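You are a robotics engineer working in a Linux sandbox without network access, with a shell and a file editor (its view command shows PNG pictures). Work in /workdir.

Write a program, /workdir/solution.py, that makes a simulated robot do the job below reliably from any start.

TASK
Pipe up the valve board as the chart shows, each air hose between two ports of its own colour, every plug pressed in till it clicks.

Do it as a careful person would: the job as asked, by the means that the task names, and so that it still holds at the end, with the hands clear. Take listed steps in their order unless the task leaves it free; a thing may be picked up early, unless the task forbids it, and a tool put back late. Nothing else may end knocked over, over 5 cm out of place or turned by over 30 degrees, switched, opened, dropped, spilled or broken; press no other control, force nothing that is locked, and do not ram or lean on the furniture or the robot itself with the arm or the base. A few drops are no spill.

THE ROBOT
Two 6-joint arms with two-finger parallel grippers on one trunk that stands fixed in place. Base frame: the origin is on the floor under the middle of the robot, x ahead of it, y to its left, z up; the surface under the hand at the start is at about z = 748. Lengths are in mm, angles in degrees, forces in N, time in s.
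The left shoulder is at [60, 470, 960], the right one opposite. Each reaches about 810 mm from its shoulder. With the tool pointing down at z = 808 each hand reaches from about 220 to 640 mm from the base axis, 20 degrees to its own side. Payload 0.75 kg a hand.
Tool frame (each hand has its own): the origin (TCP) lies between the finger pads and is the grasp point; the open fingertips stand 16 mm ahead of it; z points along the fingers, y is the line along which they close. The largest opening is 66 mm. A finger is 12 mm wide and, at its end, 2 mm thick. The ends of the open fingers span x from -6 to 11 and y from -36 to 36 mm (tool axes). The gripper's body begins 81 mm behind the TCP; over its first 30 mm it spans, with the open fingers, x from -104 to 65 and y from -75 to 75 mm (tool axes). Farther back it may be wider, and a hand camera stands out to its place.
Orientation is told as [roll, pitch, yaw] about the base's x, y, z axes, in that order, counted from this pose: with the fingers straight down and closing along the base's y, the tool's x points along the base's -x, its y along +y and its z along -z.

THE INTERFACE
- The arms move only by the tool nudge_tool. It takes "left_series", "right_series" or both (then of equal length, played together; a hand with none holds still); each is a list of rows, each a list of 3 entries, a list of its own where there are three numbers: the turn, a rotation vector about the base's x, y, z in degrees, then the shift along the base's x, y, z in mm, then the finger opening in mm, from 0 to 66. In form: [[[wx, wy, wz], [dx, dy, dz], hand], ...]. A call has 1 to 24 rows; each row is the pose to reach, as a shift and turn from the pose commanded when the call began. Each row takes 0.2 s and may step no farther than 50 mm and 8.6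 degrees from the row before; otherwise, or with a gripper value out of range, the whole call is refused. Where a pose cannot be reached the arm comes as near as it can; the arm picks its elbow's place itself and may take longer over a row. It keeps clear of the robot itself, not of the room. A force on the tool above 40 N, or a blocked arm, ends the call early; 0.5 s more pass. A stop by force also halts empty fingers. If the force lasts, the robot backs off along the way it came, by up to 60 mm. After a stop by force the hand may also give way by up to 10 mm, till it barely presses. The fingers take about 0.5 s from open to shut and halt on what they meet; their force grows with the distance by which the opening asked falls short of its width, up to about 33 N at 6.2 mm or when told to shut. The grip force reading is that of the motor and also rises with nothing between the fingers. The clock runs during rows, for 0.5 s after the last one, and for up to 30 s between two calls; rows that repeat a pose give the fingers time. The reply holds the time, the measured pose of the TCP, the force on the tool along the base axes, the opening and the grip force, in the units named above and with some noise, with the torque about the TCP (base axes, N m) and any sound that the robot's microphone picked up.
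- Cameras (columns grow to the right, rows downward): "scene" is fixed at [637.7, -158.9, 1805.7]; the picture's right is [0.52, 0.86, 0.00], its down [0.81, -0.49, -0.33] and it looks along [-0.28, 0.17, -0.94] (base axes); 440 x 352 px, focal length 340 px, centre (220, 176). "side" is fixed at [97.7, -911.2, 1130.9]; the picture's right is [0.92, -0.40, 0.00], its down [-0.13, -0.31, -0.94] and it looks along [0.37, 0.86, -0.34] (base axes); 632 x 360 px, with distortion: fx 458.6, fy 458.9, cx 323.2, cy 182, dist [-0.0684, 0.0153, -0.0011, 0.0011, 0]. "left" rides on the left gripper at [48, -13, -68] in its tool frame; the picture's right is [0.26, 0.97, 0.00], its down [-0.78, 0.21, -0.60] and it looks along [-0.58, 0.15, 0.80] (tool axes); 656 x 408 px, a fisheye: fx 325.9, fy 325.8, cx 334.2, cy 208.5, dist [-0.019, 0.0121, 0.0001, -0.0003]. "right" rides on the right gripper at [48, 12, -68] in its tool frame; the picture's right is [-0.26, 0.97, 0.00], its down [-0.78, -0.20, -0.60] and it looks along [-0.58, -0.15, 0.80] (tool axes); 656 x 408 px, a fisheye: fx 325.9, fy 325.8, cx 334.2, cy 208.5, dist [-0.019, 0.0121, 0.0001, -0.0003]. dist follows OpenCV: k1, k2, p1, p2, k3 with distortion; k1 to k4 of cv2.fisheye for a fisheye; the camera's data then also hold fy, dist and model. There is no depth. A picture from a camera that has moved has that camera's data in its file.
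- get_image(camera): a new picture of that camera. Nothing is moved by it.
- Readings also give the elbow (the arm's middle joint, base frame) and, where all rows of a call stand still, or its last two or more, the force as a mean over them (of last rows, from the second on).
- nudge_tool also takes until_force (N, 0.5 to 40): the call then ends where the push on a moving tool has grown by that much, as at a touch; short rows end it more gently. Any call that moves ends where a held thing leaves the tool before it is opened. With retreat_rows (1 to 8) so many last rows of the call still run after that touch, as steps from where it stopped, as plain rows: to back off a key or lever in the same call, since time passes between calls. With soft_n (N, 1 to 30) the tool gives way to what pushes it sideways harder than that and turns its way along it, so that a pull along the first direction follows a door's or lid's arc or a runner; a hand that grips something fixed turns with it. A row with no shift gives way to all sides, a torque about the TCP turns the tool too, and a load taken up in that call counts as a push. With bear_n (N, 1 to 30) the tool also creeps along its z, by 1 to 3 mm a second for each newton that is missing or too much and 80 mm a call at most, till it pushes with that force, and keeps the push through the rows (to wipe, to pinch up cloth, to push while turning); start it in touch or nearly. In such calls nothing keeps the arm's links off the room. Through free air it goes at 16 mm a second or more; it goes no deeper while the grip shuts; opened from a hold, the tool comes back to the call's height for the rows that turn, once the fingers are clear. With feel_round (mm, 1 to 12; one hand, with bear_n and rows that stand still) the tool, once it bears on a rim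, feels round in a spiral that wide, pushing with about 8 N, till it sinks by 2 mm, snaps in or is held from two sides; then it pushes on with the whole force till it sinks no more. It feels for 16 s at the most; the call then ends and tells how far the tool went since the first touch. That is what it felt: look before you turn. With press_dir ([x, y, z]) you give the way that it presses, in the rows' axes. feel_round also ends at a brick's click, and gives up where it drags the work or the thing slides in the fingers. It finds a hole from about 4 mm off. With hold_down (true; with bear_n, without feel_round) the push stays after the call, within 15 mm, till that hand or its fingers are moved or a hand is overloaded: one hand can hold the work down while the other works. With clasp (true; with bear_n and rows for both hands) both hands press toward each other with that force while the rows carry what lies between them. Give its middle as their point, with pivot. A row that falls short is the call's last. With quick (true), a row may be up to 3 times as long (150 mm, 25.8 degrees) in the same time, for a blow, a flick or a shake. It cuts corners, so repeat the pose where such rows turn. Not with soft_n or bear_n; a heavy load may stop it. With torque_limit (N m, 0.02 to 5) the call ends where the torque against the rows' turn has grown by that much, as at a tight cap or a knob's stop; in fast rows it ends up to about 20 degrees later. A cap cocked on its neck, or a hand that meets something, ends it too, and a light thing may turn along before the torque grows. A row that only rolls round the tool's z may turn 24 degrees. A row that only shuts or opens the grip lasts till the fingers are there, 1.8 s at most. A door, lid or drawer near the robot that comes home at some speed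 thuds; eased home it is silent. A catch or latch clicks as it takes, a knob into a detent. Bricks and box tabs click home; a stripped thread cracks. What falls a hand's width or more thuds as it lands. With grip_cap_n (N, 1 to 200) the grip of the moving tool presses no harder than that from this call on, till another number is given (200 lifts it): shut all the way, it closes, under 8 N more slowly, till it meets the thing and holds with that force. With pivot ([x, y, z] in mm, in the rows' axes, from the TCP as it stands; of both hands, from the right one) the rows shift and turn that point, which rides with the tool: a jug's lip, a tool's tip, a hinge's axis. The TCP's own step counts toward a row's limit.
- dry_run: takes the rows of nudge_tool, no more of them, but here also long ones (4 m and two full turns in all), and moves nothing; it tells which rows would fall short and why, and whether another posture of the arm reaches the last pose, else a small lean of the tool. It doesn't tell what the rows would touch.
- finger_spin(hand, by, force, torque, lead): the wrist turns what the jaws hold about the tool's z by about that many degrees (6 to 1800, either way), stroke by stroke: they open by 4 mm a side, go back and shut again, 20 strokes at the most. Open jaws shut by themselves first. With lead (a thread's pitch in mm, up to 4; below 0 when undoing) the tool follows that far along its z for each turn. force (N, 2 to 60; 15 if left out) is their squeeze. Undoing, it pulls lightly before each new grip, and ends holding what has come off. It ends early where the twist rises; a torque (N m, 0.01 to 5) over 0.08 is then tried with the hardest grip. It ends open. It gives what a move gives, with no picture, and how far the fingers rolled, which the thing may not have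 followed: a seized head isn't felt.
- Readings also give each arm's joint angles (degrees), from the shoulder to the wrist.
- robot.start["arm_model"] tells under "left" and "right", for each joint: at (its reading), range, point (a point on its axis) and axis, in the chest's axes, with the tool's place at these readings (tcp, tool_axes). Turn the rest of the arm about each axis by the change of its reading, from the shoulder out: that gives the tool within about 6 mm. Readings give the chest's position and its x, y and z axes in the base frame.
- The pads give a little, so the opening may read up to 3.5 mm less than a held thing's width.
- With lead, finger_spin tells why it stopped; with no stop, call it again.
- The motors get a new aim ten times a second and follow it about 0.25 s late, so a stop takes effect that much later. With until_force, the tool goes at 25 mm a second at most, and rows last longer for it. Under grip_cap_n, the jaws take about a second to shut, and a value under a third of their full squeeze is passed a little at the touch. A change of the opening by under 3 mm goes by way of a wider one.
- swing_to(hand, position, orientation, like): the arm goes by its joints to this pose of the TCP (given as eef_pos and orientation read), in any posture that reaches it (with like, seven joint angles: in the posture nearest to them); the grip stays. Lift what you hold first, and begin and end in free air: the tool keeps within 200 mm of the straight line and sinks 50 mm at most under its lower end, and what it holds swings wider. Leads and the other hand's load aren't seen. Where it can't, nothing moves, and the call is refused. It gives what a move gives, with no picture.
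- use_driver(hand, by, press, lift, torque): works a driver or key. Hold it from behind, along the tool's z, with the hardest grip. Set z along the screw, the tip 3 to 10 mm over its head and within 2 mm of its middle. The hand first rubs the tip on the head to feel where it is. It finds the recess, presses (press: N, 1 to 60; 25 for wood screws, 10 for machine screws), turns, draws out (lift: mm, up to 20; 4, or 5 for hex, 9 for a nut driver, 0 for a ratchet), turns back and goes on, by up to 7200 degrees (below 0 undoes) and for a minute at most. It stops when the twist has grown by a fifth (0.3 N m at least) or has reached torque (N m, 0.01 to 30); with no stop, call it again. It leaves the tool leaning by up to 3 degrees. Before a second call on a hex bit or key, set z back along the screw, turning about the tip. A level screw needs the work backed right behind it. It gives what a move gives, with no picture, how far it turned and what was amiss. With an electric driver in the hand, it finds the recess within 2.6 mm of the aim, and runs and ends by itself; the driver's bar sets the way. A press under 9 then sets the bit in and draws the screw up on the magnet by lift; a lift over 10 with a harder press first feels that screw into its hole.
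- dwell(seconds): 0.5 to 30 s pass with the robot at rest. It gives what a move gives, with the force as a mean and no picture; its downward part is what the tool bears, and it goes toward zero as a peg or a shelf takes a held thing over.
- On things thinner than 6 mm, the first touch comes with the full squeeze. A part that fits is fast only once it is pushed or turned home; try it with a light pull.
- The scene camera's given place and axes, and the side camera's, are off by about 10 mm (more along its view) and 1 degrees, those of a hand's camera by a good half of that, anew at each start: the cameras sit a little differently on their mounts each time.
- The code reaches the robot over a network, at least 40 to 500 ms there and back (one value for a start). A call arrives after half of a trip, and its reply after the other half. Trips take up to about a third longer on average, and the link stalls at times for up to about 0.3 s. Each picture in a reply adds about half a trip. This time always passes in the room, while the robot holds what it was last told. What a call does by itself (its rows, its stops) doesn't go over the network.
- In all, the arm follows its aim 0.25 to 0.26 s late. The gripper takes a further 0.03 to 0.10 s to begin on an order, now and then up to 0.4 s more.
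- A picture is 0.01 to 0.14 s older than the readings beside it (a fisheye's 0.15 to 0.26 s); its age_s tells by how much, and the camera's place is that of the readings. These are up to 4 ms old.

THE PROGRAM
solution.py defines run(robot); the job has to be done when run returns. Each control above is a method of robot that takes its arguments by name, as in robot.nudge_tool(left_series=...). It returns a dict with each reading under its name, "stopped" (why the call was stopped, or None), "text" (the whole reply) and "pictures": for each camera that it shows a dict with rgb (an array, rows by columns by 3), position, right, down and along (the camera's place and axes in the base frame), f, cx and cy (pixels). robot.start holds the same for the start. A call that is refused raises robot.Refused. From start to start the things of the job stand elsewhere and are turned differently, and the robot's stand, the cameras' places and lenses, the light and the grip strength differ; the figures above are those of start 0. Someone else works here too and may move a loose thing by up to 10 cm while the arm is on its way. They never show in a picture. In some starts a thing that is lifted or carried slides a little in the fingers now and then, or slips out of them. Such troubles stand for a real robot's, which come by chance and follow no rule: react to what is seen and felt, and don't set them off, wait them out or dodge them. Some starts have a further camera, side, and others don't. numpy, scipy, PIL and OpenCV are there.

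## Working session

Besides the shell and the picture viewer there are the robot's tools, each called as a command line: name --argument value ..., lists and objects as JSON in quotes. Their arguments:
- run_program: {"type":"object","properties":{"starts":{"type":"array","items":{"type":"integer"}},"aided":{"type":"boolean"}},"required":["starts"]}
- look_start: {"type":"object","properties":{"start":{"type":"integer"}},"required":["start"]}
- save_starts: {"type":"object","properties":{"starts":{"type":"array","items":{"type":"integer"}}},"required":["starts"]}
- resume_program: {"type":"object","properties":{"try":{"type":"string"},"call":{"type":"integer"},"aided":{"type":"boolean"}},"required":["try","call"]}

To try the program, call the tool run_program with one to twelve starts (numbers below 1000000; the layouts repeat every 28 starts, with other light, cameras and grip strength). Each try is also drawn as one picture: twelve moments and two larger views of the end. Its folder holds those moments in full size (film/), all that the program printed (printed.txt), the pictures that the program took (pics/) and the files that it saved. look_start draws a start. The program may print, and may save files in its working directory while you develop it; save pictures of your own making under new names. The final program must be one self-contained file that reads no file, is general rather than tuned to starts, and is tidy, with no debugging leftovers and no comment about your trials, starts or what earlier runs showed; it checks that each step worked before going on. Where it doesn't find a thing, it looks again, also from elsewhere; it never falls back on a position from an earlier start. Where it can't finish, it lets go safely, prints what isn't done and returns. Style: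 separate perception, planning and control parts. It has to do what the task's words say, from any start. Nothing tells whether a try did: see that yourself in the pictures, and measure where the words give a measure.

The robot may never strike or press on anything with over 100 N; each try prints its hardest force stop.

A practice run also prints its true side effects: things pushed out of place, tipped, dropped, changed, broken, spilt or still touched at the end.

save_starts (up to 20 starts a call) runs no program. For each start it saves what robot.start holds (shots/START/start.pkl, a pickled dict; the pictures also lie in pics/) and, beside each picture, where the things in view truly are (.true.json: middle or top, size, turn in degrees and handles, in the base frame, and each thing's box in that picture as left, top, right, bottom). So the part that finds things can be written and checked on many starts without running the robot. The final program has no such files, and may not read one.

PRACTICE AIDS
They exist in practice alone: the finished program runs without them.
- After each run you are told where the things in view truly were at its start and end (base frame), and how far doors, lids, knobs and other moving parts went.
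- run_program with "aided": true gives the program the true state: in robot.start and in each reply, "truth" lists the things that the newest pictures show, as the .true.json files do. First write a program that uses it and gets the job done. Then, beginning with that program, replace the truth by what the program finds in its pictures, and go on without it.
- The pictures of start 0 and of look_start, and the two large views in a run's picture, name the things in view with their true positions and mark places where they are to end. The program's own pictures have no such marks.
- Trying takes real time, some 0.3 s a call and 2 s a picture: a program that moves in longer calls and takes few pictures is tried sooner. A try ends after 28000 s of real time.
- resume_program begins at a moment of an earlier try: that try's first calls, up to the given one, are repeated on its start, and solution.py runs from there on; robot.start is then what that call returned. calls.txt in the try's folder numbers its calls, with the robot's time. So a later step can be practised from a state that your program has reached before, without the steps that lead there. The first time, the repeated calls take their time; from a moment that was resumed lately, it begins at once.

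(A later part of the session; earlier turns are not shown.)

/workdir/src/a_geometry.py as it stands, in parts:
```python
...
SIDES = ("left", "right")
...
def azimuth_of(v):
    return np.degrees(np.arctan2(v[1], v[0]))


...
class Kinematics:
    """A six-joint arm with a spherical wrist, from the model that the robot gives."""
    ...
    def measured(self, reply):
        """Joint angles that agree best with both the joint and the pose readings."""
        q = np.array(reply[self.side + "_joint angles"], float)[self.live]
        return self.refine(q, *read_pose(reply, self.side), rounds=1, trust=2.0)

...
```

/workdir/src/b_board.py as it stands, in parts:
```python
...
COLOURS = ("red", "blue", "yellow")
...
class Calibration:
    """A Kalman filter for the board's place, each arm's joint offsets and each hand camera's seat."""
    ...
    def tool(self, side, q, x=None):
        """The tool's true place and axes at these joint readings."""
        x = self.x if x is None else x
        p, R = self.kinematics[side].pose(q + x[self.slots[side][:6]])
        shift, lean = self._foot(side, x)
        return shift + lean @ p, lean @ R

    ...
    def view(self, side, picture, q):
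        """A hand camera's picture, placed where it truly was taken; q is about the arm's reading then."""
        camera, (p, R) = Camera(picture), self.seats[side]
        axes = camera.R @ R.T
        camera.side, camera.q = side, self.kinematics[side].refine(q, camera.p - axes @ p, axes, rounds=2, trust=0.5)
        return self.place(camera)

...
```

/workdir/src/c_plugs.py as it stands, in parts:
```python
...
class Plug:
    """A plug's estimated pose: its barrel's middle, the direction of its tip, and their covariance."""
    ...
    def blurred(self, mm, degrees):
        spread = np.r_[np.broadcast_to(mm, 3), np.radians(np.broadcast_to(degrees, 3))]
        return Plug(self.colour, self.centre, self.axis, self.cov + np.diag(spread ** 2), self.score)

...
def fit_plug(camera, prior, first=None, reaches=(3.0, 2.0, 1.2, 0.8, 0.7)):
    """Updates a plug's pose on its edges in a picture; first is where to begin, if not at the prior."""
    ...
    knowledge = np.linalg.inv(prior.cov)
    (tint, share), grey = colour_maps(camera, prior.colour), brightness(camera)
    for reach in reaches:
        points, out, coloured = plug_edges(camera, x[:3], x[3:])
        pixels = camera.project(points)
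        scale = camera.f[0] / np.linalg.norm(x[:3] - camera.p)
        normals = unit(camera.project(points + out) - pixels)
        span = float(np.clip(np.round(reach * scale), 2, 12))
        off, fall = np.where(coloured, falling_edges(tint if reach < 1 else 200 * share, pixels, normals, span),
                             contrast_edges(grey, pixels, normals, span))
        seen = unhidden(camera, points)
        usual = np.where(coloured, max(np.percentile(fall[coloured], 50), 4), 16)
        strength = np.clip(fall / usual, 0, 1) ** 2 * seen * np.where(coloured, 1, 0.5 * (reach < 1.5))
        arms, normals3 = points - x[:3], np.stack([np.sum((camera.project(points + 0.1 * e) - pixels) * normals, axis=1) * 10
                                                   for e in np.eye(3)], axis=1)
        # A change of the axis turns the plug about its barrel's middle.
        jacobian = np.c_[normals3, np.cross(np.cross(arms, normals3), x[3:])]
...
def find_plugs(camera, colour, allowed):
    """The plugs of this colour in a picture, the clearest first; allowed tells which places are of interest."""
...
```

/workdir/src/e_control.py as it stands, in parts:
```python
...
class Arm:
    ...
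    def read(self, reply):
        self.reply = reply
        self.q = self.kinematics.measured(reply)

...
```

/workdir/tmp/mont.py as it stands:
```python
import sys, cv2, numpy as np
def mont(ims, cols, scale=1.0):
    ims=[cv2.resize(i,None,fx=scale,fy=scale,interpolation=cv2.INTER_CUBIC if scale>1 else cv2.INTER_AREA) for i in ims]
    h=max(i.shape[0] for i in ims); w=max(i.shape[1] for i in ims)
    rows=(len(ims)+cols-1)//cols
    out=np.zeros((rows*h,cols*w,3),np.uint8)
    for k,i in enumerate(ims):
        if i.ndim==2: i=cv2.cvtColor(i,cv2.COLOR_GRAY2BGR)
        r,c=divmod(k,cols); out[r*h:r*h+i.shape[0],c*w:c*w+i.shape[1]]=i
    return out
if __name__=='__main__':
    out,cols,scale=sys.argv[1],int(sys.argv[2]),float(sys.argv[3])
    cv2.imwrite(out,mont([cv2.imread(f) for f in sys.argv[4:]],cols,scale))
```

run_program --starts '[0,2,3,4,5,7]' --aided true

```text
start 0: the program ran to its end; ended at 113 s after 50 calls; force stops 0; side effects: none; picture: runs/009_start0/film.png
truly, at the start (base frame, mm): red air hose middle [346.0, 304.0, 746.0]; red hose plug middle [255.0, 225.0, 746.0], turned -39.0 degrees; red hose plug middle [292.0, 197.0, 746.0], turned -37.0 degrees; blue air hose middle [413.0, 336.0, 745.0]; blue hose plug middle [384.0, 223.0, 747.0], turned -10.0 degrees; blue hose plug middle [423.0, 215.0, 746.0], turned -5.0 degrees; yellow air hose middle [347.0, -436.0, 744.0]; yellow hose plug middle [295.0, -327.0, 746.0], turned 16.0 degrees; yellow hose plug middle [330.0, -320.0, 746.0], turned 19.0 degrees; blue air hose middle [409.0, -410.0, 745.0]; blue hose plug middle [398.0, -293.0, 746.0], turned -4.0 degrees; blue hose plug middle [413.0, -292.0, 746.0], turned 6.0 degrees; yellow air hose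 middle [496.0, 311.0, 744.0]; yellow hose plug middle [457.0, 197.0, 746.0], turned -8.0 degrees; yellow hose plug middle [502.0, 191.0, 746.0], turned -8.0 degrees; blue air hose middle [612.0, 321.0, 744.0]
truly, at the end (base frame, mm): red air hose middle [346.0, 303.0, 746.0]; red hose plug middle [255.0, 225.0, 746.0], turned -39.0 degrees; red hose plug middle [292.0, 197.0, 746.0], turned -38.0 degrees; blue air hose middle [413.0, 336.0, 745.0]; blue hose plug middle [386.0, 223.0, 747.0], turned -9.0 degrees; blue hose plug middle [423.0, 215.0, 746.0], turned -5.0 degrees; yellow air hose middle [347.0, -436.0, 744.0]; yellow hose plug middle [295.0, -327.0, 746.0], turned 16.0 degrees; yellow hose plug middle [330.0, -320.0, 746.0], turned 19.0 degrees; blue air hose middle [409.0, -410.0, 745.0]; blue hose plug middle [398.0, -293.0, 746.0], turned -4.0 degrees; blue hose plug middle [413.0, -292.0, 746.0], turned 6.0 degrees; yellow air hose middle [496.0, 311.0, 744.0]; yellow hose plug middle [457.0, 197.0, 746.0], turned -8.0 degrees; yellow hose plug middle [502.0, 191.0, 746.0], turned -8.0 degrees; blue air hose middle [612.0, 321.0, 744.0]

start 2: the program ran to its end; ended at 116 s after 49 calls; force stops 1, the hardest at 42 N; side effects: none; picture: runs/009_start2/film.png
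truly, at the start (base frame, mm): red air hose middle [324.0, 426.0, 744.0]; red hose plug middle [279.0, 315.0, 746.0], turned -11.0 degrees; red hose plug middle [324.0, 306.0, 746.0], turned -11.0 degrees; blue air hose middle [404.0, 396.0, 744.0]; blue hose plug middle [372.0, 281.0, 746.0], turned -5.0 degrees; blue hose plug middle [418.0, 278.0, 746.0], turned -5.0 degrees; yellow air hose middle [317.0, -290.0, 744.0]; yellow hose plug middle [327.0, -170.0, 746.0], turned -16.0 degrees; yellow hose plug middle [371.0, -183.0, 746.0], turned -16.0 degrees; blue air hose middle [402.0, -329.0, 744.0]; blue hose plug middle [421.0, -211.0, 746.0], turned -20.0 degrees; blue hose plug middle [464.0, -227.0, 746.0], turned -20.0 degrees; yellow air hose middle [477.0, 414.0, 744.0]; yellow hose plug middle [469.0, 294.0, 746.0], turned 7.0 degrees; yellow hose plug middle [514.0, 300.0, 746.0], turned 7.0 degrees; blue air hose middle [621.0, 402.0, 744.0]
truly, at the end (base frame, mm): red air hose middle [323.0, 426.0, 744.0]; red hose plug middle [275.0, 316.0, 746.0], turned -13.0 degrees; red hose plug middle [324.0, 306.0, 746.0], turned -11.0 degrees; blue air hose middle [404.0, 396.0, 744.0]; blue hose plug middle [372.0, 281.0, 746.0], turned -5.0 degrees; blue hose plug middle [418.0, 278.0, 746.0], turned -5.0 degrees; yellow air hose middle [317.0, -290.0, 744.0]; yellow hose plug middle [327.0, -170.0, 746.0], turned -16.0 degrees; yellow hose plug middle [371.0, -183.0, 746.0], turned -16.0 degrees; blue air hose middle [402.0, -329.0, 744.0]; blue hose plug middle [421.0, -211.0, 746.0], turned -20.0 degrees; blue hose plug middle [464.0, -227.0, 746.0], turned -20.0 degrees; yellow air hose middle [477.0, 414.0, 744.0]; yellow hose plug middle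 [469.0, 294.0, 746.0], turned 7.0 degrees; yellow hose plug middle [514.0, 300.0, 746.0], turned 7.0 degrees; blue air hose middle [621.0, 402.0, 744.0]

start 3: the program ran to its end; ended at 154 s after 58 calls; force stops 0; side effects: air plug one a is still touched; air plug shuttle a is still touched; picture: runs/009_start3/film.png
truly, at the start (base frame, mm): red air hose middle [332.0, 324.0, 748.0]; red hose plug middle [248.0, 236.0, 746.0], turned -32.0 degrees; red hose plug middle [294.0, 209.0, 746.0], turned -34.0 degrees; blue air hose middle [329.0, 318.0, 747.0]; blue hose plug middle [367.0, 211.0, 748.0], turned -157.0 degrees; blue hose plug middle [393.0, 220.0, 747.0], turned -148.0 degrees; yellow air hose middle [369.0, -450.0, 744.0]; yellow hose plug middle [332.0, -336.0, 746.0], turned 7.0 degrees; yellow hose plug middle [377.0, -331.0, 746.0], turned 7.0 degrees; blue air hose middle [468.0, -423.0, 744.0]; blue hose plug middle [419.0, -313.0, 746.0], turned 13.0 degrees; blue hose plug middle [464.0, -303.0, 746.0], turned 13.0 degrees; yellow air hose middle [513.0, 344.0, 744.0]; yellow hose plug middle [469.0, 232.0, 746.0], turned -11.0 degrees; yellow hose plug middle [514.0, 224.0, 746.0], turned -11.0 degrees; blue air hose middle [612.0, 314.0, 744.0]
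truly, at the end (base frame, mm): red air hose middle [389.0, 271.0, 744.0]; red hose plug middle [279.0, 227.0, 746.0], turned -57.0 degrees; red hose plug middle [293.0, 202.0, 746.0], turned -65.0 degrees; blue air hose middle [385.0, 93.0, 1359.0]; blue hose plug middle [342.0, 105.0, 1252.0], turned -27.0 degrees; blue hose plug middle [322.0, 87.0, 1270.0], turned -9.0 degrees; yellow air hose middle [369.0, -450.0, 744.0]; yellow hose plug middle [332.0, -336.0, 746.0], turned 7.0 degrees; yellow hose plug middle [377.0, -331.0, 746.0], turned 7.0 degrees; blue air hose middle [468.0, -423.0, 744.0]; blue hose plug middle [419.0, -313.0, 746.0], turned 13.0 degrees; blue hose plug middle [464.0, -303.0, 746.0], turned 13.0 degrees; yellow air hose middle [513.0, 344.0, 744.0]; yellow hose plug middle [469.0, 232.0, 746.0], turned -11.0 degrees; yellow hose plug middle [514.0, 224.0, 746.0], turned -11.0 degrees; blue air hose middle [612.0, 314.0, 744.0]

start 4: the program ran to its end; ended at 141 s after 63 calls; force stops 0; side effects: air plug door b is still touched; picture: runs/009_start4/film.png
truly, at the start (base frame, mm): red air hose middle [263.0, 324.0, 744.0]; red hose plug middle [249.0, 205.0, 746.0], turned 4.0 degrees; red hose plug middle [295.0, 208.0, 746.0], turned 4.0 degrees; blue air hose middle [363.0, 327.0, 744.0]; blue hose plug middle [369.0, 208.0, 746.0], turned 14.0 degrees; blue hose plug middle [414.0, 219.0, 746.0], turned 14.0 degrees; yellow air hose middle [268.0, -401.0, 744.0]; yellow hose plug middle [252.0, -283.0, 746.0], turned -4.0 degrees; yellow hose plug middle [298.0, -286.0, 746.0], turned -4.0 degrees; blue air hose middle [457.0, -419.0, 744.0]; blue hose plug middle [411.0, -308.0, 746.0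], turned 12.0 degrees; blue hose plug middle [456.0, -299.0, 746.0], turned 12.0 degrees; yellow air hose middle [480.0, 336.0, 744.0]; yellow hose plug middle [470.0, 217.0, 746.0], turned 6.0 degrees; yellow hose plug middle [516.0, 220.0, 746.0], turned 7.0 degrees; blue air hose middle [559.0, 332.0, 744.0]
truly, at the end (base frame, mm): red air hose middle [263.0, 324.0, 744.0]; red hose plug middle [249.0, 205.0, 746.0], turned 4.0 degrees; red hose plug middle [295.0, 208.0, 746.0], turned 4.0 degrees; blue air hose middle [363.0, 327.0, 744.0]; blue hose plug middle [369.0, 208.0, 746.0], turned 14.0 degrees; blue hose plug middle [414.0, 219.0, 746.0], turned 14.0 degrees; yellow air hose middle [268.0, -401.0, 744.0]; yellow hose plug middle [252.0, -283.0, 746.0], turned -4.0 degrees; yellow hose plug middle [298.0, -286.0, 746.0], turned -4.0 degrees; blue air hose middle [457.0, -419.0, 744.0]; blue hose plug middle [411.0, -308.0, 746.0], turned 12.0 degrees; blue hose plug middle [456.0, -299.0, 746.0], turned 12.0 degrees; yellow air hose middle [438.0, 60.0, 1252.0]; yellow hose plug middle [432.0, 83.0, 1087.0], turned 107.0 degrees; yellow hose plug middle [346.0, 111.0, 1255.0], turned 153.0 degrees; blue air hose middle [559.0, 332.0, 744.0]

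start 5: the program ran to its end; ended at 124 s after 61 calls; force stops 0; side effects: air plug regulator is still touched; picture: runs/009_start5/film.png
truly, at the start (base frame, mm): red air hose middle [396.0, 348.0, 750.0]; red hose plug middle [300.0, 283.0, 747.0], turned 117.0 degrees; red hose plug middle [342.0, 247.0, 748.0], turned 168.0 degrees; blue air hose middle [410.0, 370.0, 746.0]; blue hose plug middle [398.0, 252.0, 747.0], turned -1.0 degrees; blue hose plug middle [425.0, 253.0, 746.0], turned -3.0 degrees; yellow air hose middle [353.0, -364.0, 744.0]; yellow hose plug middle [301.0, -256.0, 746.0], turned 15.0 degrees; yellow hose plug middle [345.0, -244.0, 746.0], turned 15.0 degrees; blue air hose middle [439.0, -392.0, 744.0]; blue hose plug middle [412.0, -275.0, 746.0], turned 2.0 degrees; blue hose plug middle [458.0, -274.0, 746.0], turned 2.0 degrees; yellow air hose middle [503.0, 356.0, 744.0]; yellow hose plug middle [472.0, 240.0, 746.0], turned -4.0 degrees; yellow hose plug middle [518.0, 237.0, 746.0], turned -4.0 degrees; blue air hose middle [575.0, 352.0, 744.0]
truly, at the end (base frame, mm): red air hose middle [432.0, 54.0, 1259.0]; red hose plug middle [344.0, 105.0, 1255.0], turned -38.0 degrees; red hose plug middle [424.0, 73.0, 1095.0], turned -77.0 degrees; blue air hose middle [377.0, 346.0, 745.0]; blue hose plug middle [412.0, 235.0, 746.0], turned -168.0 degrees; blue hose plug middle [445.0, 254.0, 748.0], turned -128.0 degrees; yellow air hose middle [353.0, -364.0, 744.0]; yellow hose plug middle [301.0, -256.0, 746.0], turned 15.0 degrees; yellow hose plug middle [345.0, -244.0, 746.0], turned 15.0 degrees; blue air hose middle [439.0, -392.0, 744.0]; blue hose plug middle [412.0, -275.0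, 746.0], turned 2.0 degrees; blue hose plug middle [458.0, -274.0, 746.0], turned 2.0 degrees; yellow air hose middle [503.0, 356.0, 744.0]; yellow hose plug middle [472.0, 240.0, 746.0], turned -4.0 degrees; yellow hose plug middle [518.0, 237.0, 746.0], turned -4.0 degrees; blue air hose middle [575.0, 352.0, 744.0]

start 7: the program ran to its end; ended at 171 s after 82 calls; force stops 1, the hardest at 40 N; side effects: air plug two b is still touched; air plug door b is still touched; air yellow hose4 is still touched; picture: runs/009_start7/film.png
truly, at the start (base frame, mm): red air hose middle [291.0, 318.0, 746.0]; red hose plug middle [280.0, 200.0, 746.0], turned 4.0 degrees; red hose plug middle [299.0, 201.0, 746.0], turned -13.0 degrees; blue air hose middle [350.0, 308.0, 747.0]; blue hose plug middle [366.0, 191.0, 747.0], turned 19.0 degrees; blue hose plug middle [408.0, 201.0, 746.0], turned 19.0 degrees; yellow air hose middle [391.0, -415.0, 744.0]; yellow hose plug middle [321.0, -317.0, 746.0], turned 24.0 degrees; yellow hose plug middle [363.0, -298.0, 746.0], turned 24.0 degrees; blue air hose middle [519.0, -425.0, 748.0]; blue hose plug middle [403.0, -382.0, 753.0], turned 51.0 degrees; blue hose plug middle [464.0, -310.0, 750.0], turned 39.0 degrees; yellow air hose middle [457.0, 333.0, 744.0]; yellow hose plug middle [465.0, 213.0, 746.0], turned 15.0 degrees; yellow hose plug middle [510.0, 225.0, 746.0], turned 15.0 degrees; blue air hose middle [605.0, 331.0, 744.0]
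truly, at the end (base frame, mm): red air hose middle [291.0, 318.0, 746.0]; red hose plug middle [280.0, 200.0, 746.0], turned 4.0 degrees; red hose plug middle [299.0, 201.0, 746.0], turned -13.0 degrees; blue air hose middle [350.0, 308.0, 747.0]; blue hose plug middle [366.0, 191.0, 747.0], turned 19.0 degrees; blue hose plug middle [407.0, 201.0, 746.0], turned 19.0 degrees; yellow air hose middle [391.0, -415.0, 744.0]; yellow hose plug middle [321.0, -317.0, 746.0], turned 24.0 degrees; yellow hose plug middle [363.0, -298.0, 746.0], turned 24.0 degrees; blue air hose middle [519.0, -425.0, 748.0]; blue hose plug middle [403.0, -382.0, 753.0], turned 51.0 degrees; blue hose plug middle [464.0, -310.0, 750.0], turned 39.0 degrees; yellow air hose middle [463.0, -78.0, 986.0]; yellow hose plug middle [515.0, -39.0, 872.0], turned 107.0 degrees; yellow hose plug middle [431.0, -103.0, 878.0], turned 164.0 degrees; blue air hose middle [605.0, 331.0, 744.0]
```

```bash
cd /workdir; for s in 7 0 2; do echo == $s; grep -v ' ports [0-9]' runs/009_start$s/log.txt | grep -v '^  File\|^    \|Traceback' | cut -c1-230; done
```

```text
== 7
[34 78s] calibrated [533.7  -46.8  795.26   0.41]
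[41 90s]   lying yellow [462.78 225.55 748.48] -75 score 0.75 17.0 True
[41 90s]   lying yellow [506.69 237.57 748.47] -75 score 0.72 17.0 True
[41 90s]   lying blue [603.58 225.39 747.58] -100 score 0.70 17.0 False
[41 90s]   lying red [298.89 211.25 745.17] -94 score 0.70 3.5 False
[41 90s]   lying blue [558.34 234.19 744.52] -101 score 0.70 17.0 False
[41 90s]   lying red [279.83 210.64 746.84] -86 score 0.62 3.5 False
[41 90s]   lying blue [363.54 202.53 747.04] -72 score 0.49 17.0 False
[41 90s]   lying blue [405.38 213.16 748.64] -71 score 0.44 17.0 False
[41 90s] pick 0.23720672080450056 [462.78 225.55 748.48] (np.float64(4.009203437456522), array([ 0.01,  0.01, -1.  ]), 55.0)
[45 106s]   sight [461.64 224.74 746.53] [ 0.25 -0.97 -0.02] moved [-1.14 -0.81 -1.95] score 0.82 truth ([1.1, -3.0, -0.4], 90)
[47 109s]   reach miss [ 1.17 -0.49 -0.41] [ 0.77 -0.39 -0.19]
[48 110s]   at plug [ 2.2  -1.88 11.34] F [-9.2, 4.6, 5.6]
[49 112s]   closed 12.6 33.1
[50 112s]   hold [ 1.71  0.46 11.36] [55.08  3.38] tip [24.66  1.41 27.38] score 0.70 w 12.6
[56 128s]   hanging [ 346.08   15.01 1080.7 ] [ 0.03  0.43 -0.9 ] score 0.33 rel [   5.17  -95.43 -187.53] truth ([-1.3, -9.9, -3.6], 14)
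[60 133s]   sight [ 343.39   11.51 1077.99] [-0.04  0.27 -0.96] moved [-2.69 -3.5  -2.71] score 0.59 truth ([-2.0, -4.9, -0.3], 14)
[61 133s]   sight [ 341.03    9.9  1078.46] [-0.16  0.16 -0.97] moved [-2.36 -1.61  0.47] score 0.74 truth ([1.4, -1.4, -0.7], 14)
[63 135s]   sight [ 342.35    9.23 1078.48] [-0.14  0.17 -0.98] moved [ 1.32 -0.67  0.02] score 0.74 truth ([2.9, -0.7, -0.7], 14)
[65 138s]   sight [ 339.84    8.84 1078.87] [-0.15  0.17 -0.97] moved [-2.5  -0.39  0.39] score 0.68 truth ([3.5, 0.6, -0.1], 14)
[67 140s]   sight [ 339.38    9.39 1078.68] [-0.16  0.16 -0.97] moved [-0.46  0.56 -0.19] score 0.69 truth ([4.0, 0.2, 0.1], 14)
[69 144s]   sight [ 340.25    9.24 1078.52] [-0.1   0.19 -0.98] moved [ 0.87 -0.16 -0.16] score 0.68 truth ([-0.3, 0.0, 0.3], 14)
[71 147s]   reach miss [ 1.25  0.68 -1.14] [ 0.08 -0.86  0.01]
[72 149s]   closed 11.0 32.5
[73 149s]   hold [ 2.49 -0.37 10.98] [55.07 -1.82] tip [25.44 -0.88 27.01] score 0.46 w 11.0
[73 149s] seat left 1B [(0.1938740184500512, -70), (0.25, -80), (1.75, 0)]
[79 160s]   hold [ 0.08  0.4  12.03] [55.51  4.32] tip [23.13  1.59 27.87] score 0.24 w 12.6
[79 160s]   hover 1B -70 ports ['3A', '3B'] local [-0.24  0.05 -0.16] q [ 38.62  44.62  71.88  77.49  29.25 -93.81]
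[82 171s]    TEXT ['stopped in row 12 (left hand): the force on the tool passed its limit at 40 N (the readings are from after the stop); the commanded pose is now the measured one']
<run_path>.Trouble: stopped in row 12 (left hand): the force on the tool passed its limit at 40 N (the readings are from after the stop); the commanded pose is now the measured one

[82 171s] END cpu 20
== 0
[34 78s] calibrated [536.26 -52.59 795.85  -0.37]
[41 90s]   lying yellow [508.73 197.71 747.02] -99 score 0.71 17.0 True
[41 90s]   lying yellow [462.56 204.24 748.16] -98 score 0.71 17.0 True
[41 90s]   lying blue [391.2  231.75 752.  ] -91 score 0.66 17.0 False
[41 90s]   lying blue [570.2  220.04 751.56] -106 score 0.61 17.0 False
[41 90s]   lying red [264.86 231.2  745.24] -128 score 0.60 17.0 False
[41 90s]   lying blue [428.11 223.02 751.34] -96 score 0.60 17.0 False
[41 90s]   lying blue [614.92 209.18 751.99] -101 score 0.59 17.0 False
[41 90s]   lying red [302.2  202.11 745.53] -128 score 0.58 17.0 False
[41 90s] pick 20.656783898100795 [391.2  231.75 752.  ] (np.float64(3.9564212019568488), array([ 0.01,  0.11, -0.99]), 55.0)
[44 105s]   sight [389.41 230.83 753.56] [-0.03 -0.99 -0.1 ] moved [-1.79 -0.92  1.56] score 0.57 truth ([-5.1, 1.1, -5.6], 85)
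[46 108s]   reach miss [ 1.62 -0.07  0.28] [ 0.97 -0.12  1.09]
[47 110s]   at plug [ 0.58  1.6  10.91] F [-2.2, -0.2, 5.5]
[48 111s]   closed 9.5 32.8
[49 111s]   hold [-2.7  -1.24 15.71] [55.32 -2.89] tip [20.32 -2.04 31.64] score 0.19 w 9.5
[50 113s]    TEXT ['stopped in row 3 (left hand): the held thing left the tool; the commanded pose is now the measured one']
<run_path>.Trouble: the left hand lost its hold

[50 113s] END cpu 16
== 2
[34 80s] calibrated [529.82  48.57 796.14   0.11]
[43 102s]   lying yellow [510.31 307.84 746.97] -85 score 0.73 17.0 True
[43 102s]   lying yellow [464.58 302.03 745.06] -83 score 0.73 17.0 True
[43 102s]   lying blue [608.51 291.78 750.63] -104 score 0.71 17.0 False
[43 102s]   lying red [276.53 322.52 745.15] -96 score 0.70 17.0 False
[43 102s]   lying blue [563.2  304.99 751.58] -106 score 0.67 2.5 False
[43 102s]   lying red [322.06 313.53 745.16] -96 score 0.66 17.0 False
[43 102s]   lying blue [414.42 287.47 751.79] -95 score 0.63 17.0 True
[43 102s]   lying blue [370.72 290.44 750.05] -92 score 0.59 17.0 True
[43 102s] pick 20.856923596833916 [276.53 322.52 745.15] (np.float64(4.360166813188418), array([ 0.  , -0.08, -1.  ]), 55.0)
[45 110s]   sight [277.37 322.33 744.24] [-0.2  -0.98  0.05] moved [ 0.84 -0.19 -0.91] score 0.69 truth ([3.4, 1.5, 1.3], 90)
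[47 114s]   reach miss [ 1.16  0.8  -0.6 ] [ 0.68 -0.5   0.93]
[48 115s]   at plug [-0.37 -0.67 12.45] F [-8.4, 6.6, 24.6]
[49 116s]    TEXT ['stopped in row 1 (left hand): the force on the tool passed its limit at 42 N (the readings are from after the stop); the commanded pose is now the measured one']
<run_path>.Trouble: stopped in row 1 (left hand): the force on the tool passed its limit at 42 N (the readings are from after the stop); the commanded pose is now the measured one

[49 116s] END cpu 17
```

```bash
cd /workdir && for s in 3 4 5; do echo == $s; grep -v ' ports [0-9]' runs/009_start$s/log.txt | grep -v '^  File\|^    \|Traceback\|lying' | cut -c1-200; done; ls runs/009_start7/pics | grep png | tr '\n' ' '; sed -n '78,84p' runs/009_start7/calls.txt | cut -c1-250
```

```text
== 3
[34 91s] calibrated [534.   -49.93 795.22   0.05]
[41 105s] pick 0.37443922364076565 [365.78 220.27 748.08] (np.float64(3.9497328492519936), array([ 0.02, -0.06, -1.  ]), 55.0)
[45 124s]   sight [365.75 220.16 748.07] [ 0.22 -0.97  0.06] moved [-0.04 -0.12 -0.01] score 0.82 truth ([-0.7, -0.4, -0.6], 96)
[47 128s]   reach miss [ 1.05 -0.5  -0.07] [ 0.78 -0.04  0.19]
[48 130s]   at plug [ 2.55 -0.43 11.27] F [-7.2, 4.5, 8.4]
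[49 132s]   closed 12.3 33.3
[50 132s]   hold [ 1.05  0.05 12.22] [55.35  1.46] tip [24.08  0.46 28.14] score 0.50 w 12.3
<run_path>.Trouble: no blue plug hangs there

[58 153s] END cpu 18
== 4
[34 81s] calibrated [528.3  -53.69 796.93  -0.35]
[41 94s] pick 21.46429764749495 [512.22 224.9  747.15] (np.float64(5.239037825842058), array([ 0.01, -0.01, -1.  ]), 55.0)
[45 110s]   sight [511.57 224.63 746.47] [ 0.11 -0.99  0.01] moved [-0.65 -0.27 -0.68] score 0.82 truth ([3.5, 4.3, -0.5], 90)
[47 114s]   reach miss [ 0.49 -0.31  0.58] [-0.84  0.41 -0.07]
[48 115s]   at plug [ 0.16 -0.7  11.31] F [-12.9, 4.8, 11.0]
[49 117s]   closed 13.1 21.9
[50 117s]   hold [ 0.35 -0.26  9.48] [54.73  2.63] tip [23.2   0.48 25.64] score 0.70 w 13.1
[56 134s]   hanging [ 428.06   65.52 1095.56] [ 0.01  0.74 -0.67] score 0.37 rel [  87.13  -45.3  -175.32] truth ([3.8, 10.8, -2.5], 13)
[60 138s]   sight [ 430.1    75.72 1096.78] [-0.19  0.1  -0.98] moved [ 2.04 10.2   1.21] score 0.71 truth ([3.6, 6.4, -1.0], 13)
[61 138s]   sight [ 430.27   77.79 1096.05] [-0.2   0.03 -0.98] moved [ 0.17  2.08 -0.73] score 0.70 truth ([3.5, 4.9, -0.2], 13)
[63 141s]   sight [ 430.39   78.23 1095.88] [-0.19  0.   -0.98] moved [ 0.11  0.43 -0.17] score 0.74 truth ([3.4, 4.8, -0.1], 13)
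<run_path>.Unreachable: a pose is out of reach

[63 141s] END cpu 18
== 5
[35 76s] calibrated [530.63   2.55 795.94  -0.11]
[42 87s] pick 1.795556701057544 [304.29 290.45 745.62] (np.float64(5.034888599561592), array([-0.02, -0.02, -1.  ]), 55.0)
[45 100s]   sight [304.19 290.01 745.76] [-0.86 -0.51 -0.  ] moved [-0.1  -0.44  0.14] score 0.74 truth ([3.5, -2.4, 1.3], 88)
[47 103s]   reach miss [ 0.02  0.01 -0.88] [ 1.21 -0.15  0.26]
[48 104s]   at plug [ 0.89 -0.35 10.95] F [-6.8, 4.3, 8.5]
[49 106s]   closed 12.4 26.7
[50 106s]   hold [ 0.43  0.26 11.01] [54.63  2.08] tip [23.26  0.84 27.21] score 0.43 w 12.4
[56 119s]   hanging [ 426.08   85.88 1107.47] [-0.17  0.36 -0.92] score 0.68 rel [  85.69  -24.87 -163.89] truth ([-0.5, -15.2, -4.2], 15)
[60 123s]   sight [ 423.64   74.52 1103.23] [-0.25  0.06 -0.97] moved [ -2.44 -11.36  -4.24] score 0.78 truth ([2.6, -2.0, 0.5], 15)
[61 123s]   sight [ 423.39   74.09 1103.27] [-0.26  0.05 -0.96] moved [-0.25 -0.43  0.04] score 0.76 truth ([3.0, -1.5, 0.4], 15)
<run_path>.Unreachable: a pose is out of reach

[61 123s] END cpu 17
000_left.png 000_right.png 000_scene.png 000_side.png 006_right.png 010_right.png 013_right.png 017_right.png 021_right.png 023_right.png 027_left.png 031_left.png 034_left.png 038_left.png 041_left.png 043_left.png 049_left.png 051_left.png 053_left.png 059_left.png 065_left.png 073_right.png 074_scene.png 075_side.png 077_right.png 078_right.png 080_right.png 083_right.png 085_right.png 087_right.png 092_right.png 096_scene.png 097_side.png 099_left.png 78 159.7 s nudge_tool
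79 159.9 s get_image
80 164.6 s nudge_tool
81 168.0 s nudge_tool
82 171.0 s nudge_tool
```

View /workdir/runs/009_start7/film.png

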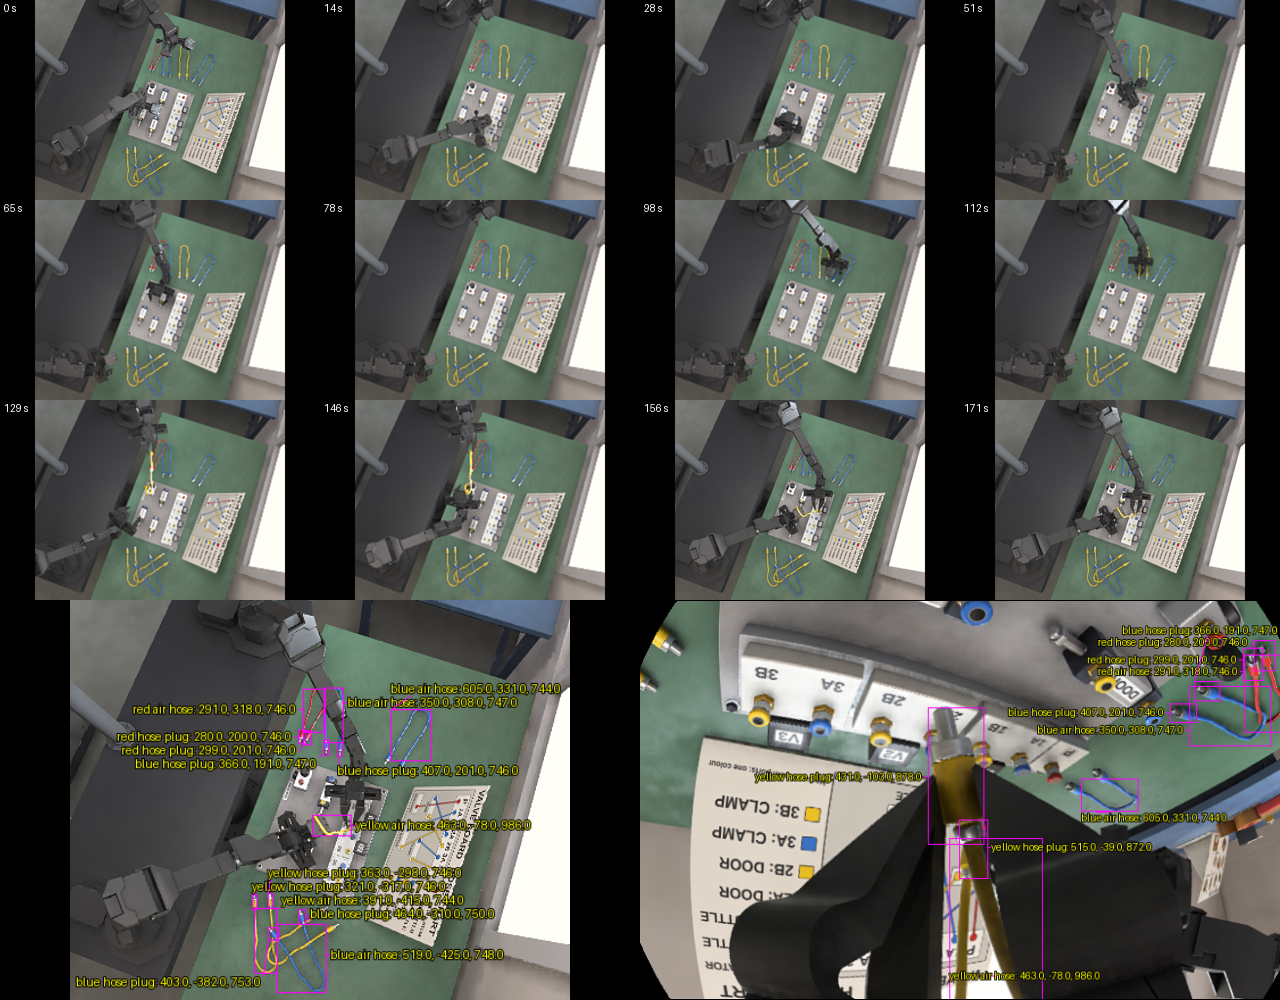

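```bash
cd /workdir && ls runs/009_start3/pics | grep png | tail -5; R=runs/009_start7/pics; S=runs/009_start3/pics; python3 tmp/mont.py tmp/a.png 2 1 $R/075_side.png $R/097_side.png $R/099_left.png $R/087_right.png $(ls $S/*left.png | tail -1) $(ls $S/*right.png | tail -1)
cat > tmp/lg.py <<'E'
exec(open('/workdir/tmp/dv.py').read())
def load(run):
    f=open(f'/workdir/runs/{run}/log.pkl','rb'); start=pickle.load(f); log=[None]
    while True:
        try: log.append(pickle.load(f))
        except EOFError: break
    return start,log
def cal(run,start,n=10**6):
    ns=sorted(int(os.path.basename(f)[:-4]) for f in glob.glob(f'/workdir/runs/{run}/state/*.pkl')); k=max([m for m in ns if m<=n] or ns[:1])
    st=pickle.load(open(f'/workdir/runs/{run}/state/{k}.pkl','rb'))
    C=Calibration(start,{k:Kinematics(start,k) for k in SIDES}); C.x=st['x']; C.cov=st['cov']; return C
def getview(C,log,n):
    _,kw,r=log[n]; c=kw['camera']; last=next(x[2] for x in log[n:0:-1] if x[0]!='get_image')
    p=dict(r['pictures'][c]); p['rgb']=cv2.imdecode(p['rgb'],1)
    if c not in SIDES: return p['rgb']
    v=C.view(c,p,C.kinematics[c].measured(last)); v.width=last[c+'_width']; v.truth=r.get('truth'); return v
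def poses(run,a,b,side):
    start,log=load(run); C=cal(run,start,a)
    for n in range(a,b+1):
        name,kw,r=log[n]
        if name=='get_image': continue
        q=C.kinematics[side].measured(r); p,R=C.tool(side,q)
        print(n,name,[(k[0],len(v)) for k,v in kw.items() if 'series' in k],p,'az %.0f el %.0f'%(azimuth_of(R[:,2]),-np.degrees(np.arcsin(R[2,2]))),q.round(1),r[side+'_contact_force'],r[side+'_width'])
E
python3 -c "
exec(open('/workdir/tmp/lg.py').read())
poses('009_start7',72,82,'left');poses('009_start7',72,82,'right')"
```

```text
054_left.png
060_left.png
066_left.png
074_right.png
076_right.png
72 nudge_tool [('r', 4)] [ 338.48  111.66 1273.67] az -60 el 51 [ 48.5   4.9  48.8   9.2  86.9 -11.9] [2.6, -3.6, 1.6] 12.6
74 nudge_tool [('l', 14), ('r', 14)] [ 468.18  -23.58 1021.42] az -83 el 35 [ 40.   32.5  65.6  52.1  46.4 -64.3] [1.0, -1.4, 7.9] 12.6
75 nudge_tool [('l', 13), ('r', 13)] [518.27 -14.61 916.26] az -73 el 32 [ 38.1  41.7  71.7  69.1  30.7 -84.5] [-1.1, -8.8, 15.7] 12.6
78 nudge_tool [('l', 12)] [517.59 -22.67 894.07] az -73 el 30 [ 38.6  44.6  71.9  77.5  29.2 -93.8] [-8.7, -5.6, 22.6] 12.6
80 nudge_tool [('l', 19)] [516.63 -24.2  888.83] az -73 el 29 [ 38.6  45.3  72.3  81.2  29.3 -97.8] [-12.8, -4.8, 23.6] 12.6
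81 nudge_tool [('l', 13)] [513.53 -26.22 888.28] az -74 el 28 [  38.7   45.4   73.    85.    29.8 -102.4] [-5.1, -7.9, 18.5] 12.5
82 nudge_tool [('l', 13)] [512.82 -26.85 885.17] az -75 el 28 [  38.5   46.    72.9   86.6   30.8 -104.5] [-1.6, -1.9, 3.1] 11.0
72 nudge_tool [('r', 4)] [ 342.59    1.73 1084.48] az 103 el 23 [ 41.2  16.7  86.3  72.   59.6 -89.4] [-7.5, -6.4, -0.4] 11.0
74 nudge_tool [('l', 14), ('r', 14)] [ 357.63  -11.68 1039.77] az 99 el 33 [ 41.4  17.2  87.9  60.5  55.1 -74.4] [3.8, 1.0, 3.0] 11.0
75 nudge_tool [('l', 13), ('r', 13)] [434.88 -96.15 915.78] az 45 el 58 [44.  19.3 97.9  1.3 31.9 -2.6] [5.6, 7.2, 1.0] 11.0
78 nudge_tool [('l', 12)] [434.25 -96.94 909.05] az 45 el 59 [44.1 19.9 98.2  1.  31.5 -2.1] [5.9, 6.7, -6.4] 11.0
80 nudge_tool [('l', 19)] [433.52 -97.64 905.18] az 45 el 59 [44.1 20.3 98.3  1.  31.6 -2. ] [5.8, 5.6, -9.4] 11.0
81 nudge_tool [('l', 13)] [433.42 -97.87 904.52] az 45 el 59 [44.1 20.3 98.4  1.  31.5 -1.8] [4.6, 6.5, -8.6] 11.0
82 nudge_tool [('l', 13)] [ 431.82 -100.07  897.25] az 45 el 60 [44.1 20.9 98.6  0.9 31.8 -1.6] [3.0, 2.8, 0.0] 11.0
```

View /workdir/tmp/a.png

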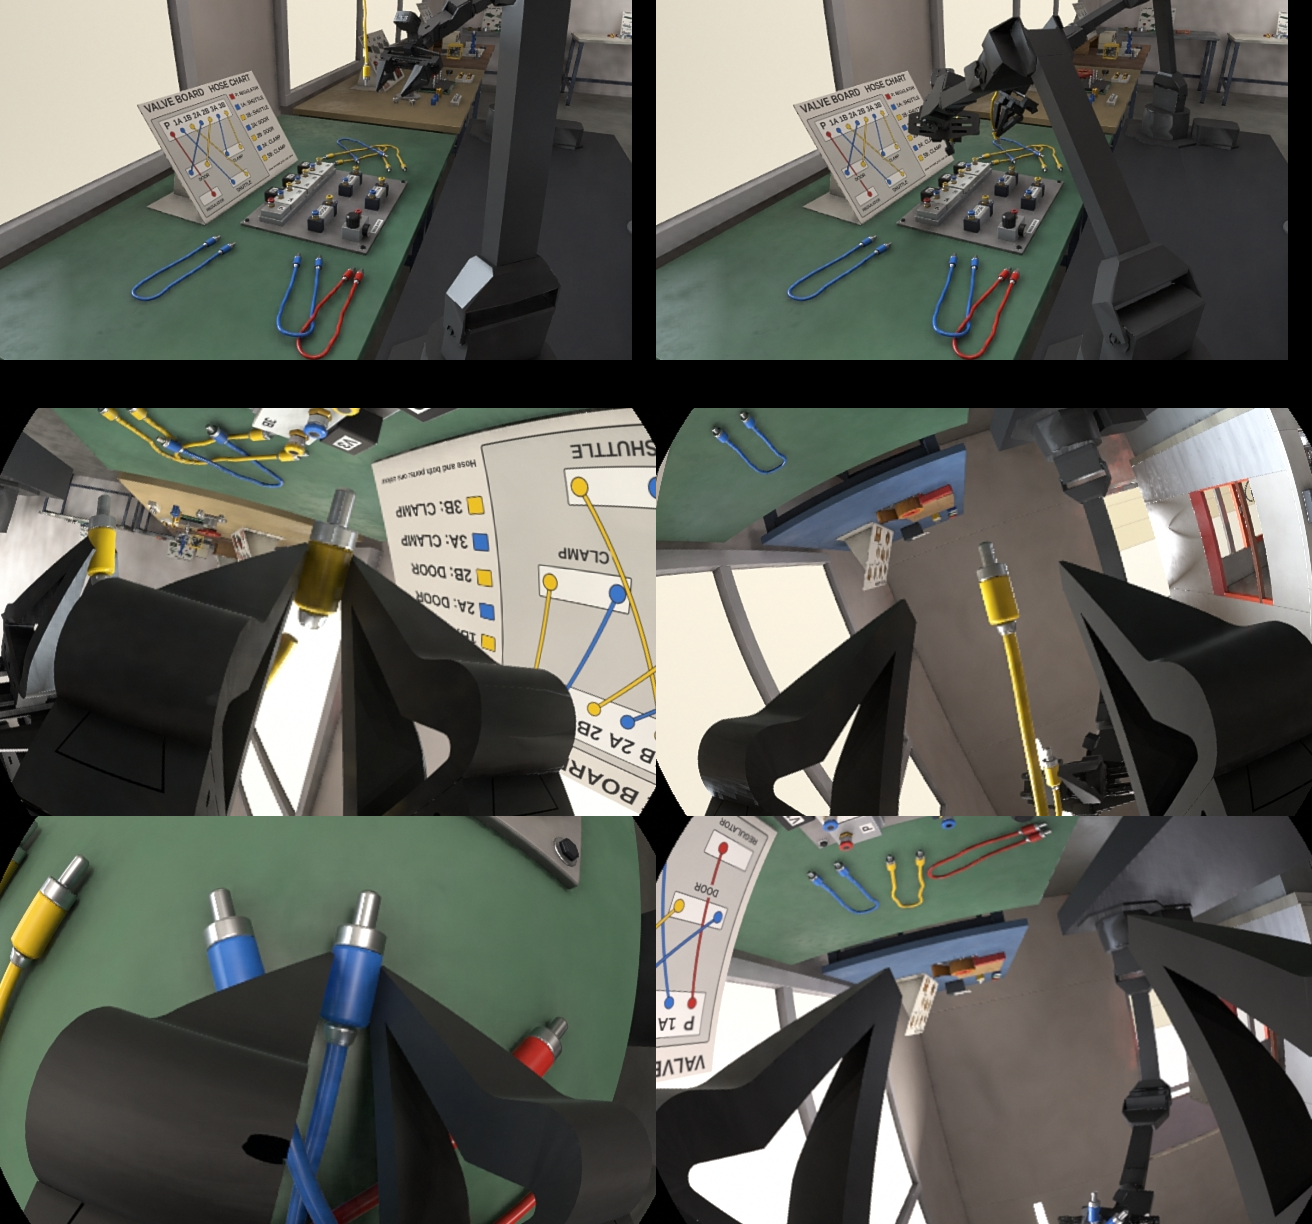

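```bash
cd /workdir && ls runs/009_start3/film; python3 - <<'E'
import cv2,glob,sys
sys.path.insert(0,'/workdir/tmp'); from mont import mont
f=cv2.imread('/workdir/runs/009_start3/film.png'); a=f[600:]
S=sorted(glob.glob('/workdir/runs/009_start3/pics/*left.png'))
b=mont([cv2.imread(S[-5]),cv2.imread(S[-2])],2)
cv2.imwrite('/workdir/tmp/a.png',mont([a,b],1))
E
```

```text
00_0s.png
01_11s.png
02_20s.png
03_38s.png
04_54s.png
05_72s.png
06_83s.png
07_99s.png
08_115s.png
09_132s.png
10_142s.png
11_154s.png
```

View /workdir/tmp/a.png

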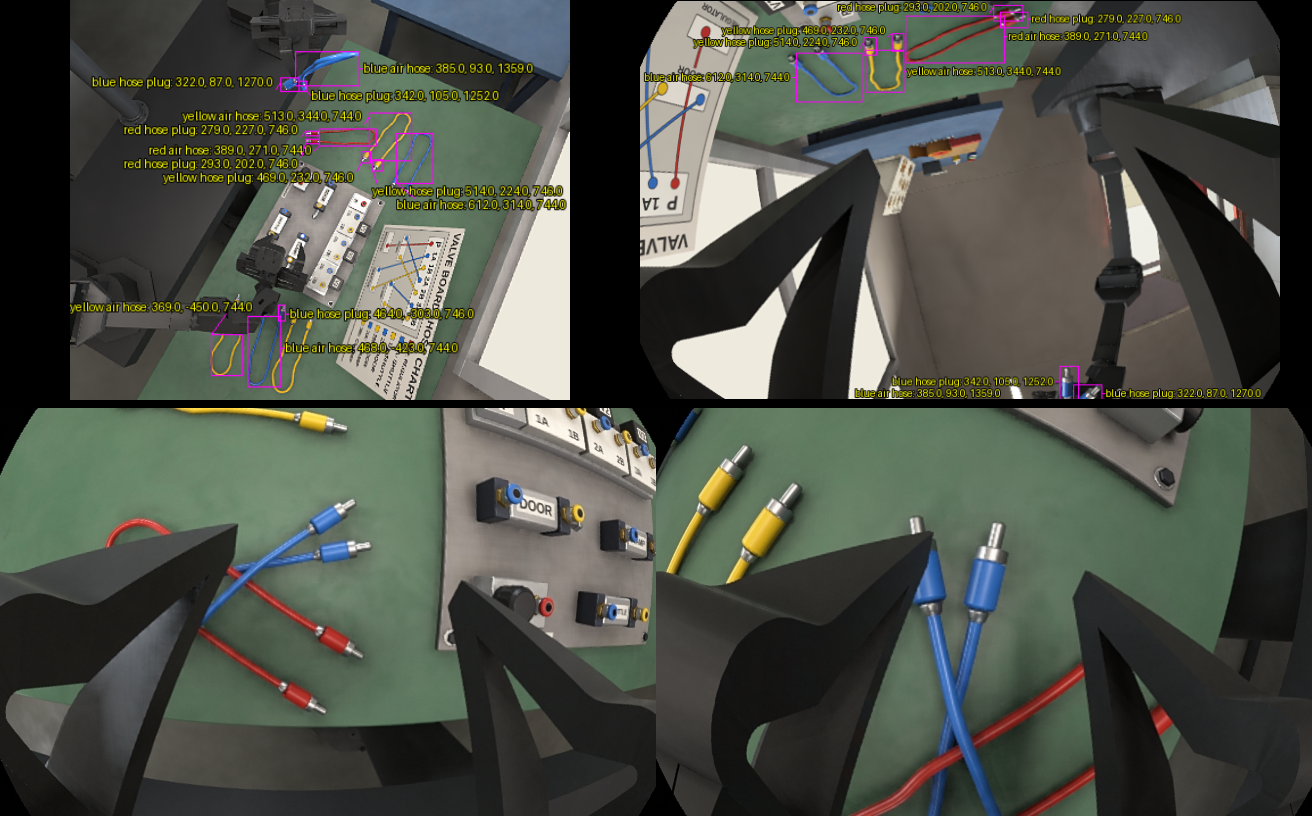

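```bash
cd /workdir && cat > tmp/t8.py <<'E'
exec(open('/workdir/tmp/lg.py').read())
data=[]
for s in (0,2,3,4,5,7):
    run=f'009_start{s}'; start,log=load(run); C=cal(run,start); n0=min(int(os.path.basename(f)[:-4]) for f in glob.glob(f'/workdir/runs/{run}/state/*.pkl'))
    ns=[n for n in range(n0,len(log)) if log[n][0]=='get_image' and log[n][1]['camera']=='left'][:4]
    for n in ns:
        v=getview(C,log,n)
        for c in COLOURS:
            for p in find_plugs(v,c,lambda P:np.abs(P[:,2]-750)<45):
                if p.score>0.45: data.append((s,v,p,C.table_z))
def ev():
    E={}
    for s,v,p,tz in data:
        f=fit_plug(v,Plug(p.colour,p.centre,p.axis).blurred(30,15)); d=np.linalg.norm(f.centre-v.p)
        E.setdefault((p.colour,d<180),[]).append((f.centre[2]-tz-7,f.score,np.sqrt(f.cov[2,2])))
    for k in sorted(E): e=np.array(E[k]); print(k,len(e),'dz med %.1f mad %.1f'%(np.median(e[:,0]),np.median(np.abs(e[:,0]-np.median(e[:,0])))),'score %.2f sd %.1f'%(e[:,1].mean(),e[:,2].mean()))
ev()
src=open('/workdir/src/c_plugs.py').read()
LIN={'red':(1,-.5,-.5),'blue':(-.5,-.5,1),'yellow':(.5,.5,-1)}
def lin(camera,colour):
    if (colour,'lin') not in camera.cache: camera.cache[colour,'lin']=cv2.GaussianBlur(camera.rgb.astype(np.float32)@np.float32(LIN[colour]),(0,0),0.6)
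    return camera.cache[colour,'lin']
exec(src.replace('tint if reach < 1 else','lin(camera,prior.colour) if reach < 1 else')); print('linear'); ev()
E
python3 tmp/t8.py
```

```text
('blue', np.False_) 48 dz med 28.7 mad 7.9 score 0.54 sd 2.7
('blue', np.True_) 5 dz med 6.5 mad 5.0 score 0.56 sd 1.6
('red', np.False_) 22 dz med -5.9 mad 2.0 score 0.64 sd 2.1
('red', np.True_) 2 dz med -3.0 mad 1.1 score 0.73 sd 0.7
('yellow', np.False_) 32 dz med -2.2 mad 1.5 score 0.70 sd 1.8
('yellow', np.True_) 4 dz med -1.6 mad 0.9 score 0.76 sd 0.7
linear
('blue', np.False_) 48 dz med -3.4 mad 1.9 score 0.69 sd 1.9
('blue', np.True_) 5 dz med -0.8 mad 0.7 score 0.71 sd 0.9
('red', np.False_) 22 dz med -6.0 mad 1.8 score 0.64 sd 2.2
('red', np.True_) 2 dz med -3.1 mad 1.0 score 0.73 sd 0.7
('yellow', np.False_) 32 dz med -3.9 mad 1.7 score 0.70 sd 1.8
('yellow', np.True_) 4 dz med -2.0 mad 0.6 score 0.76 sd 0.7
```

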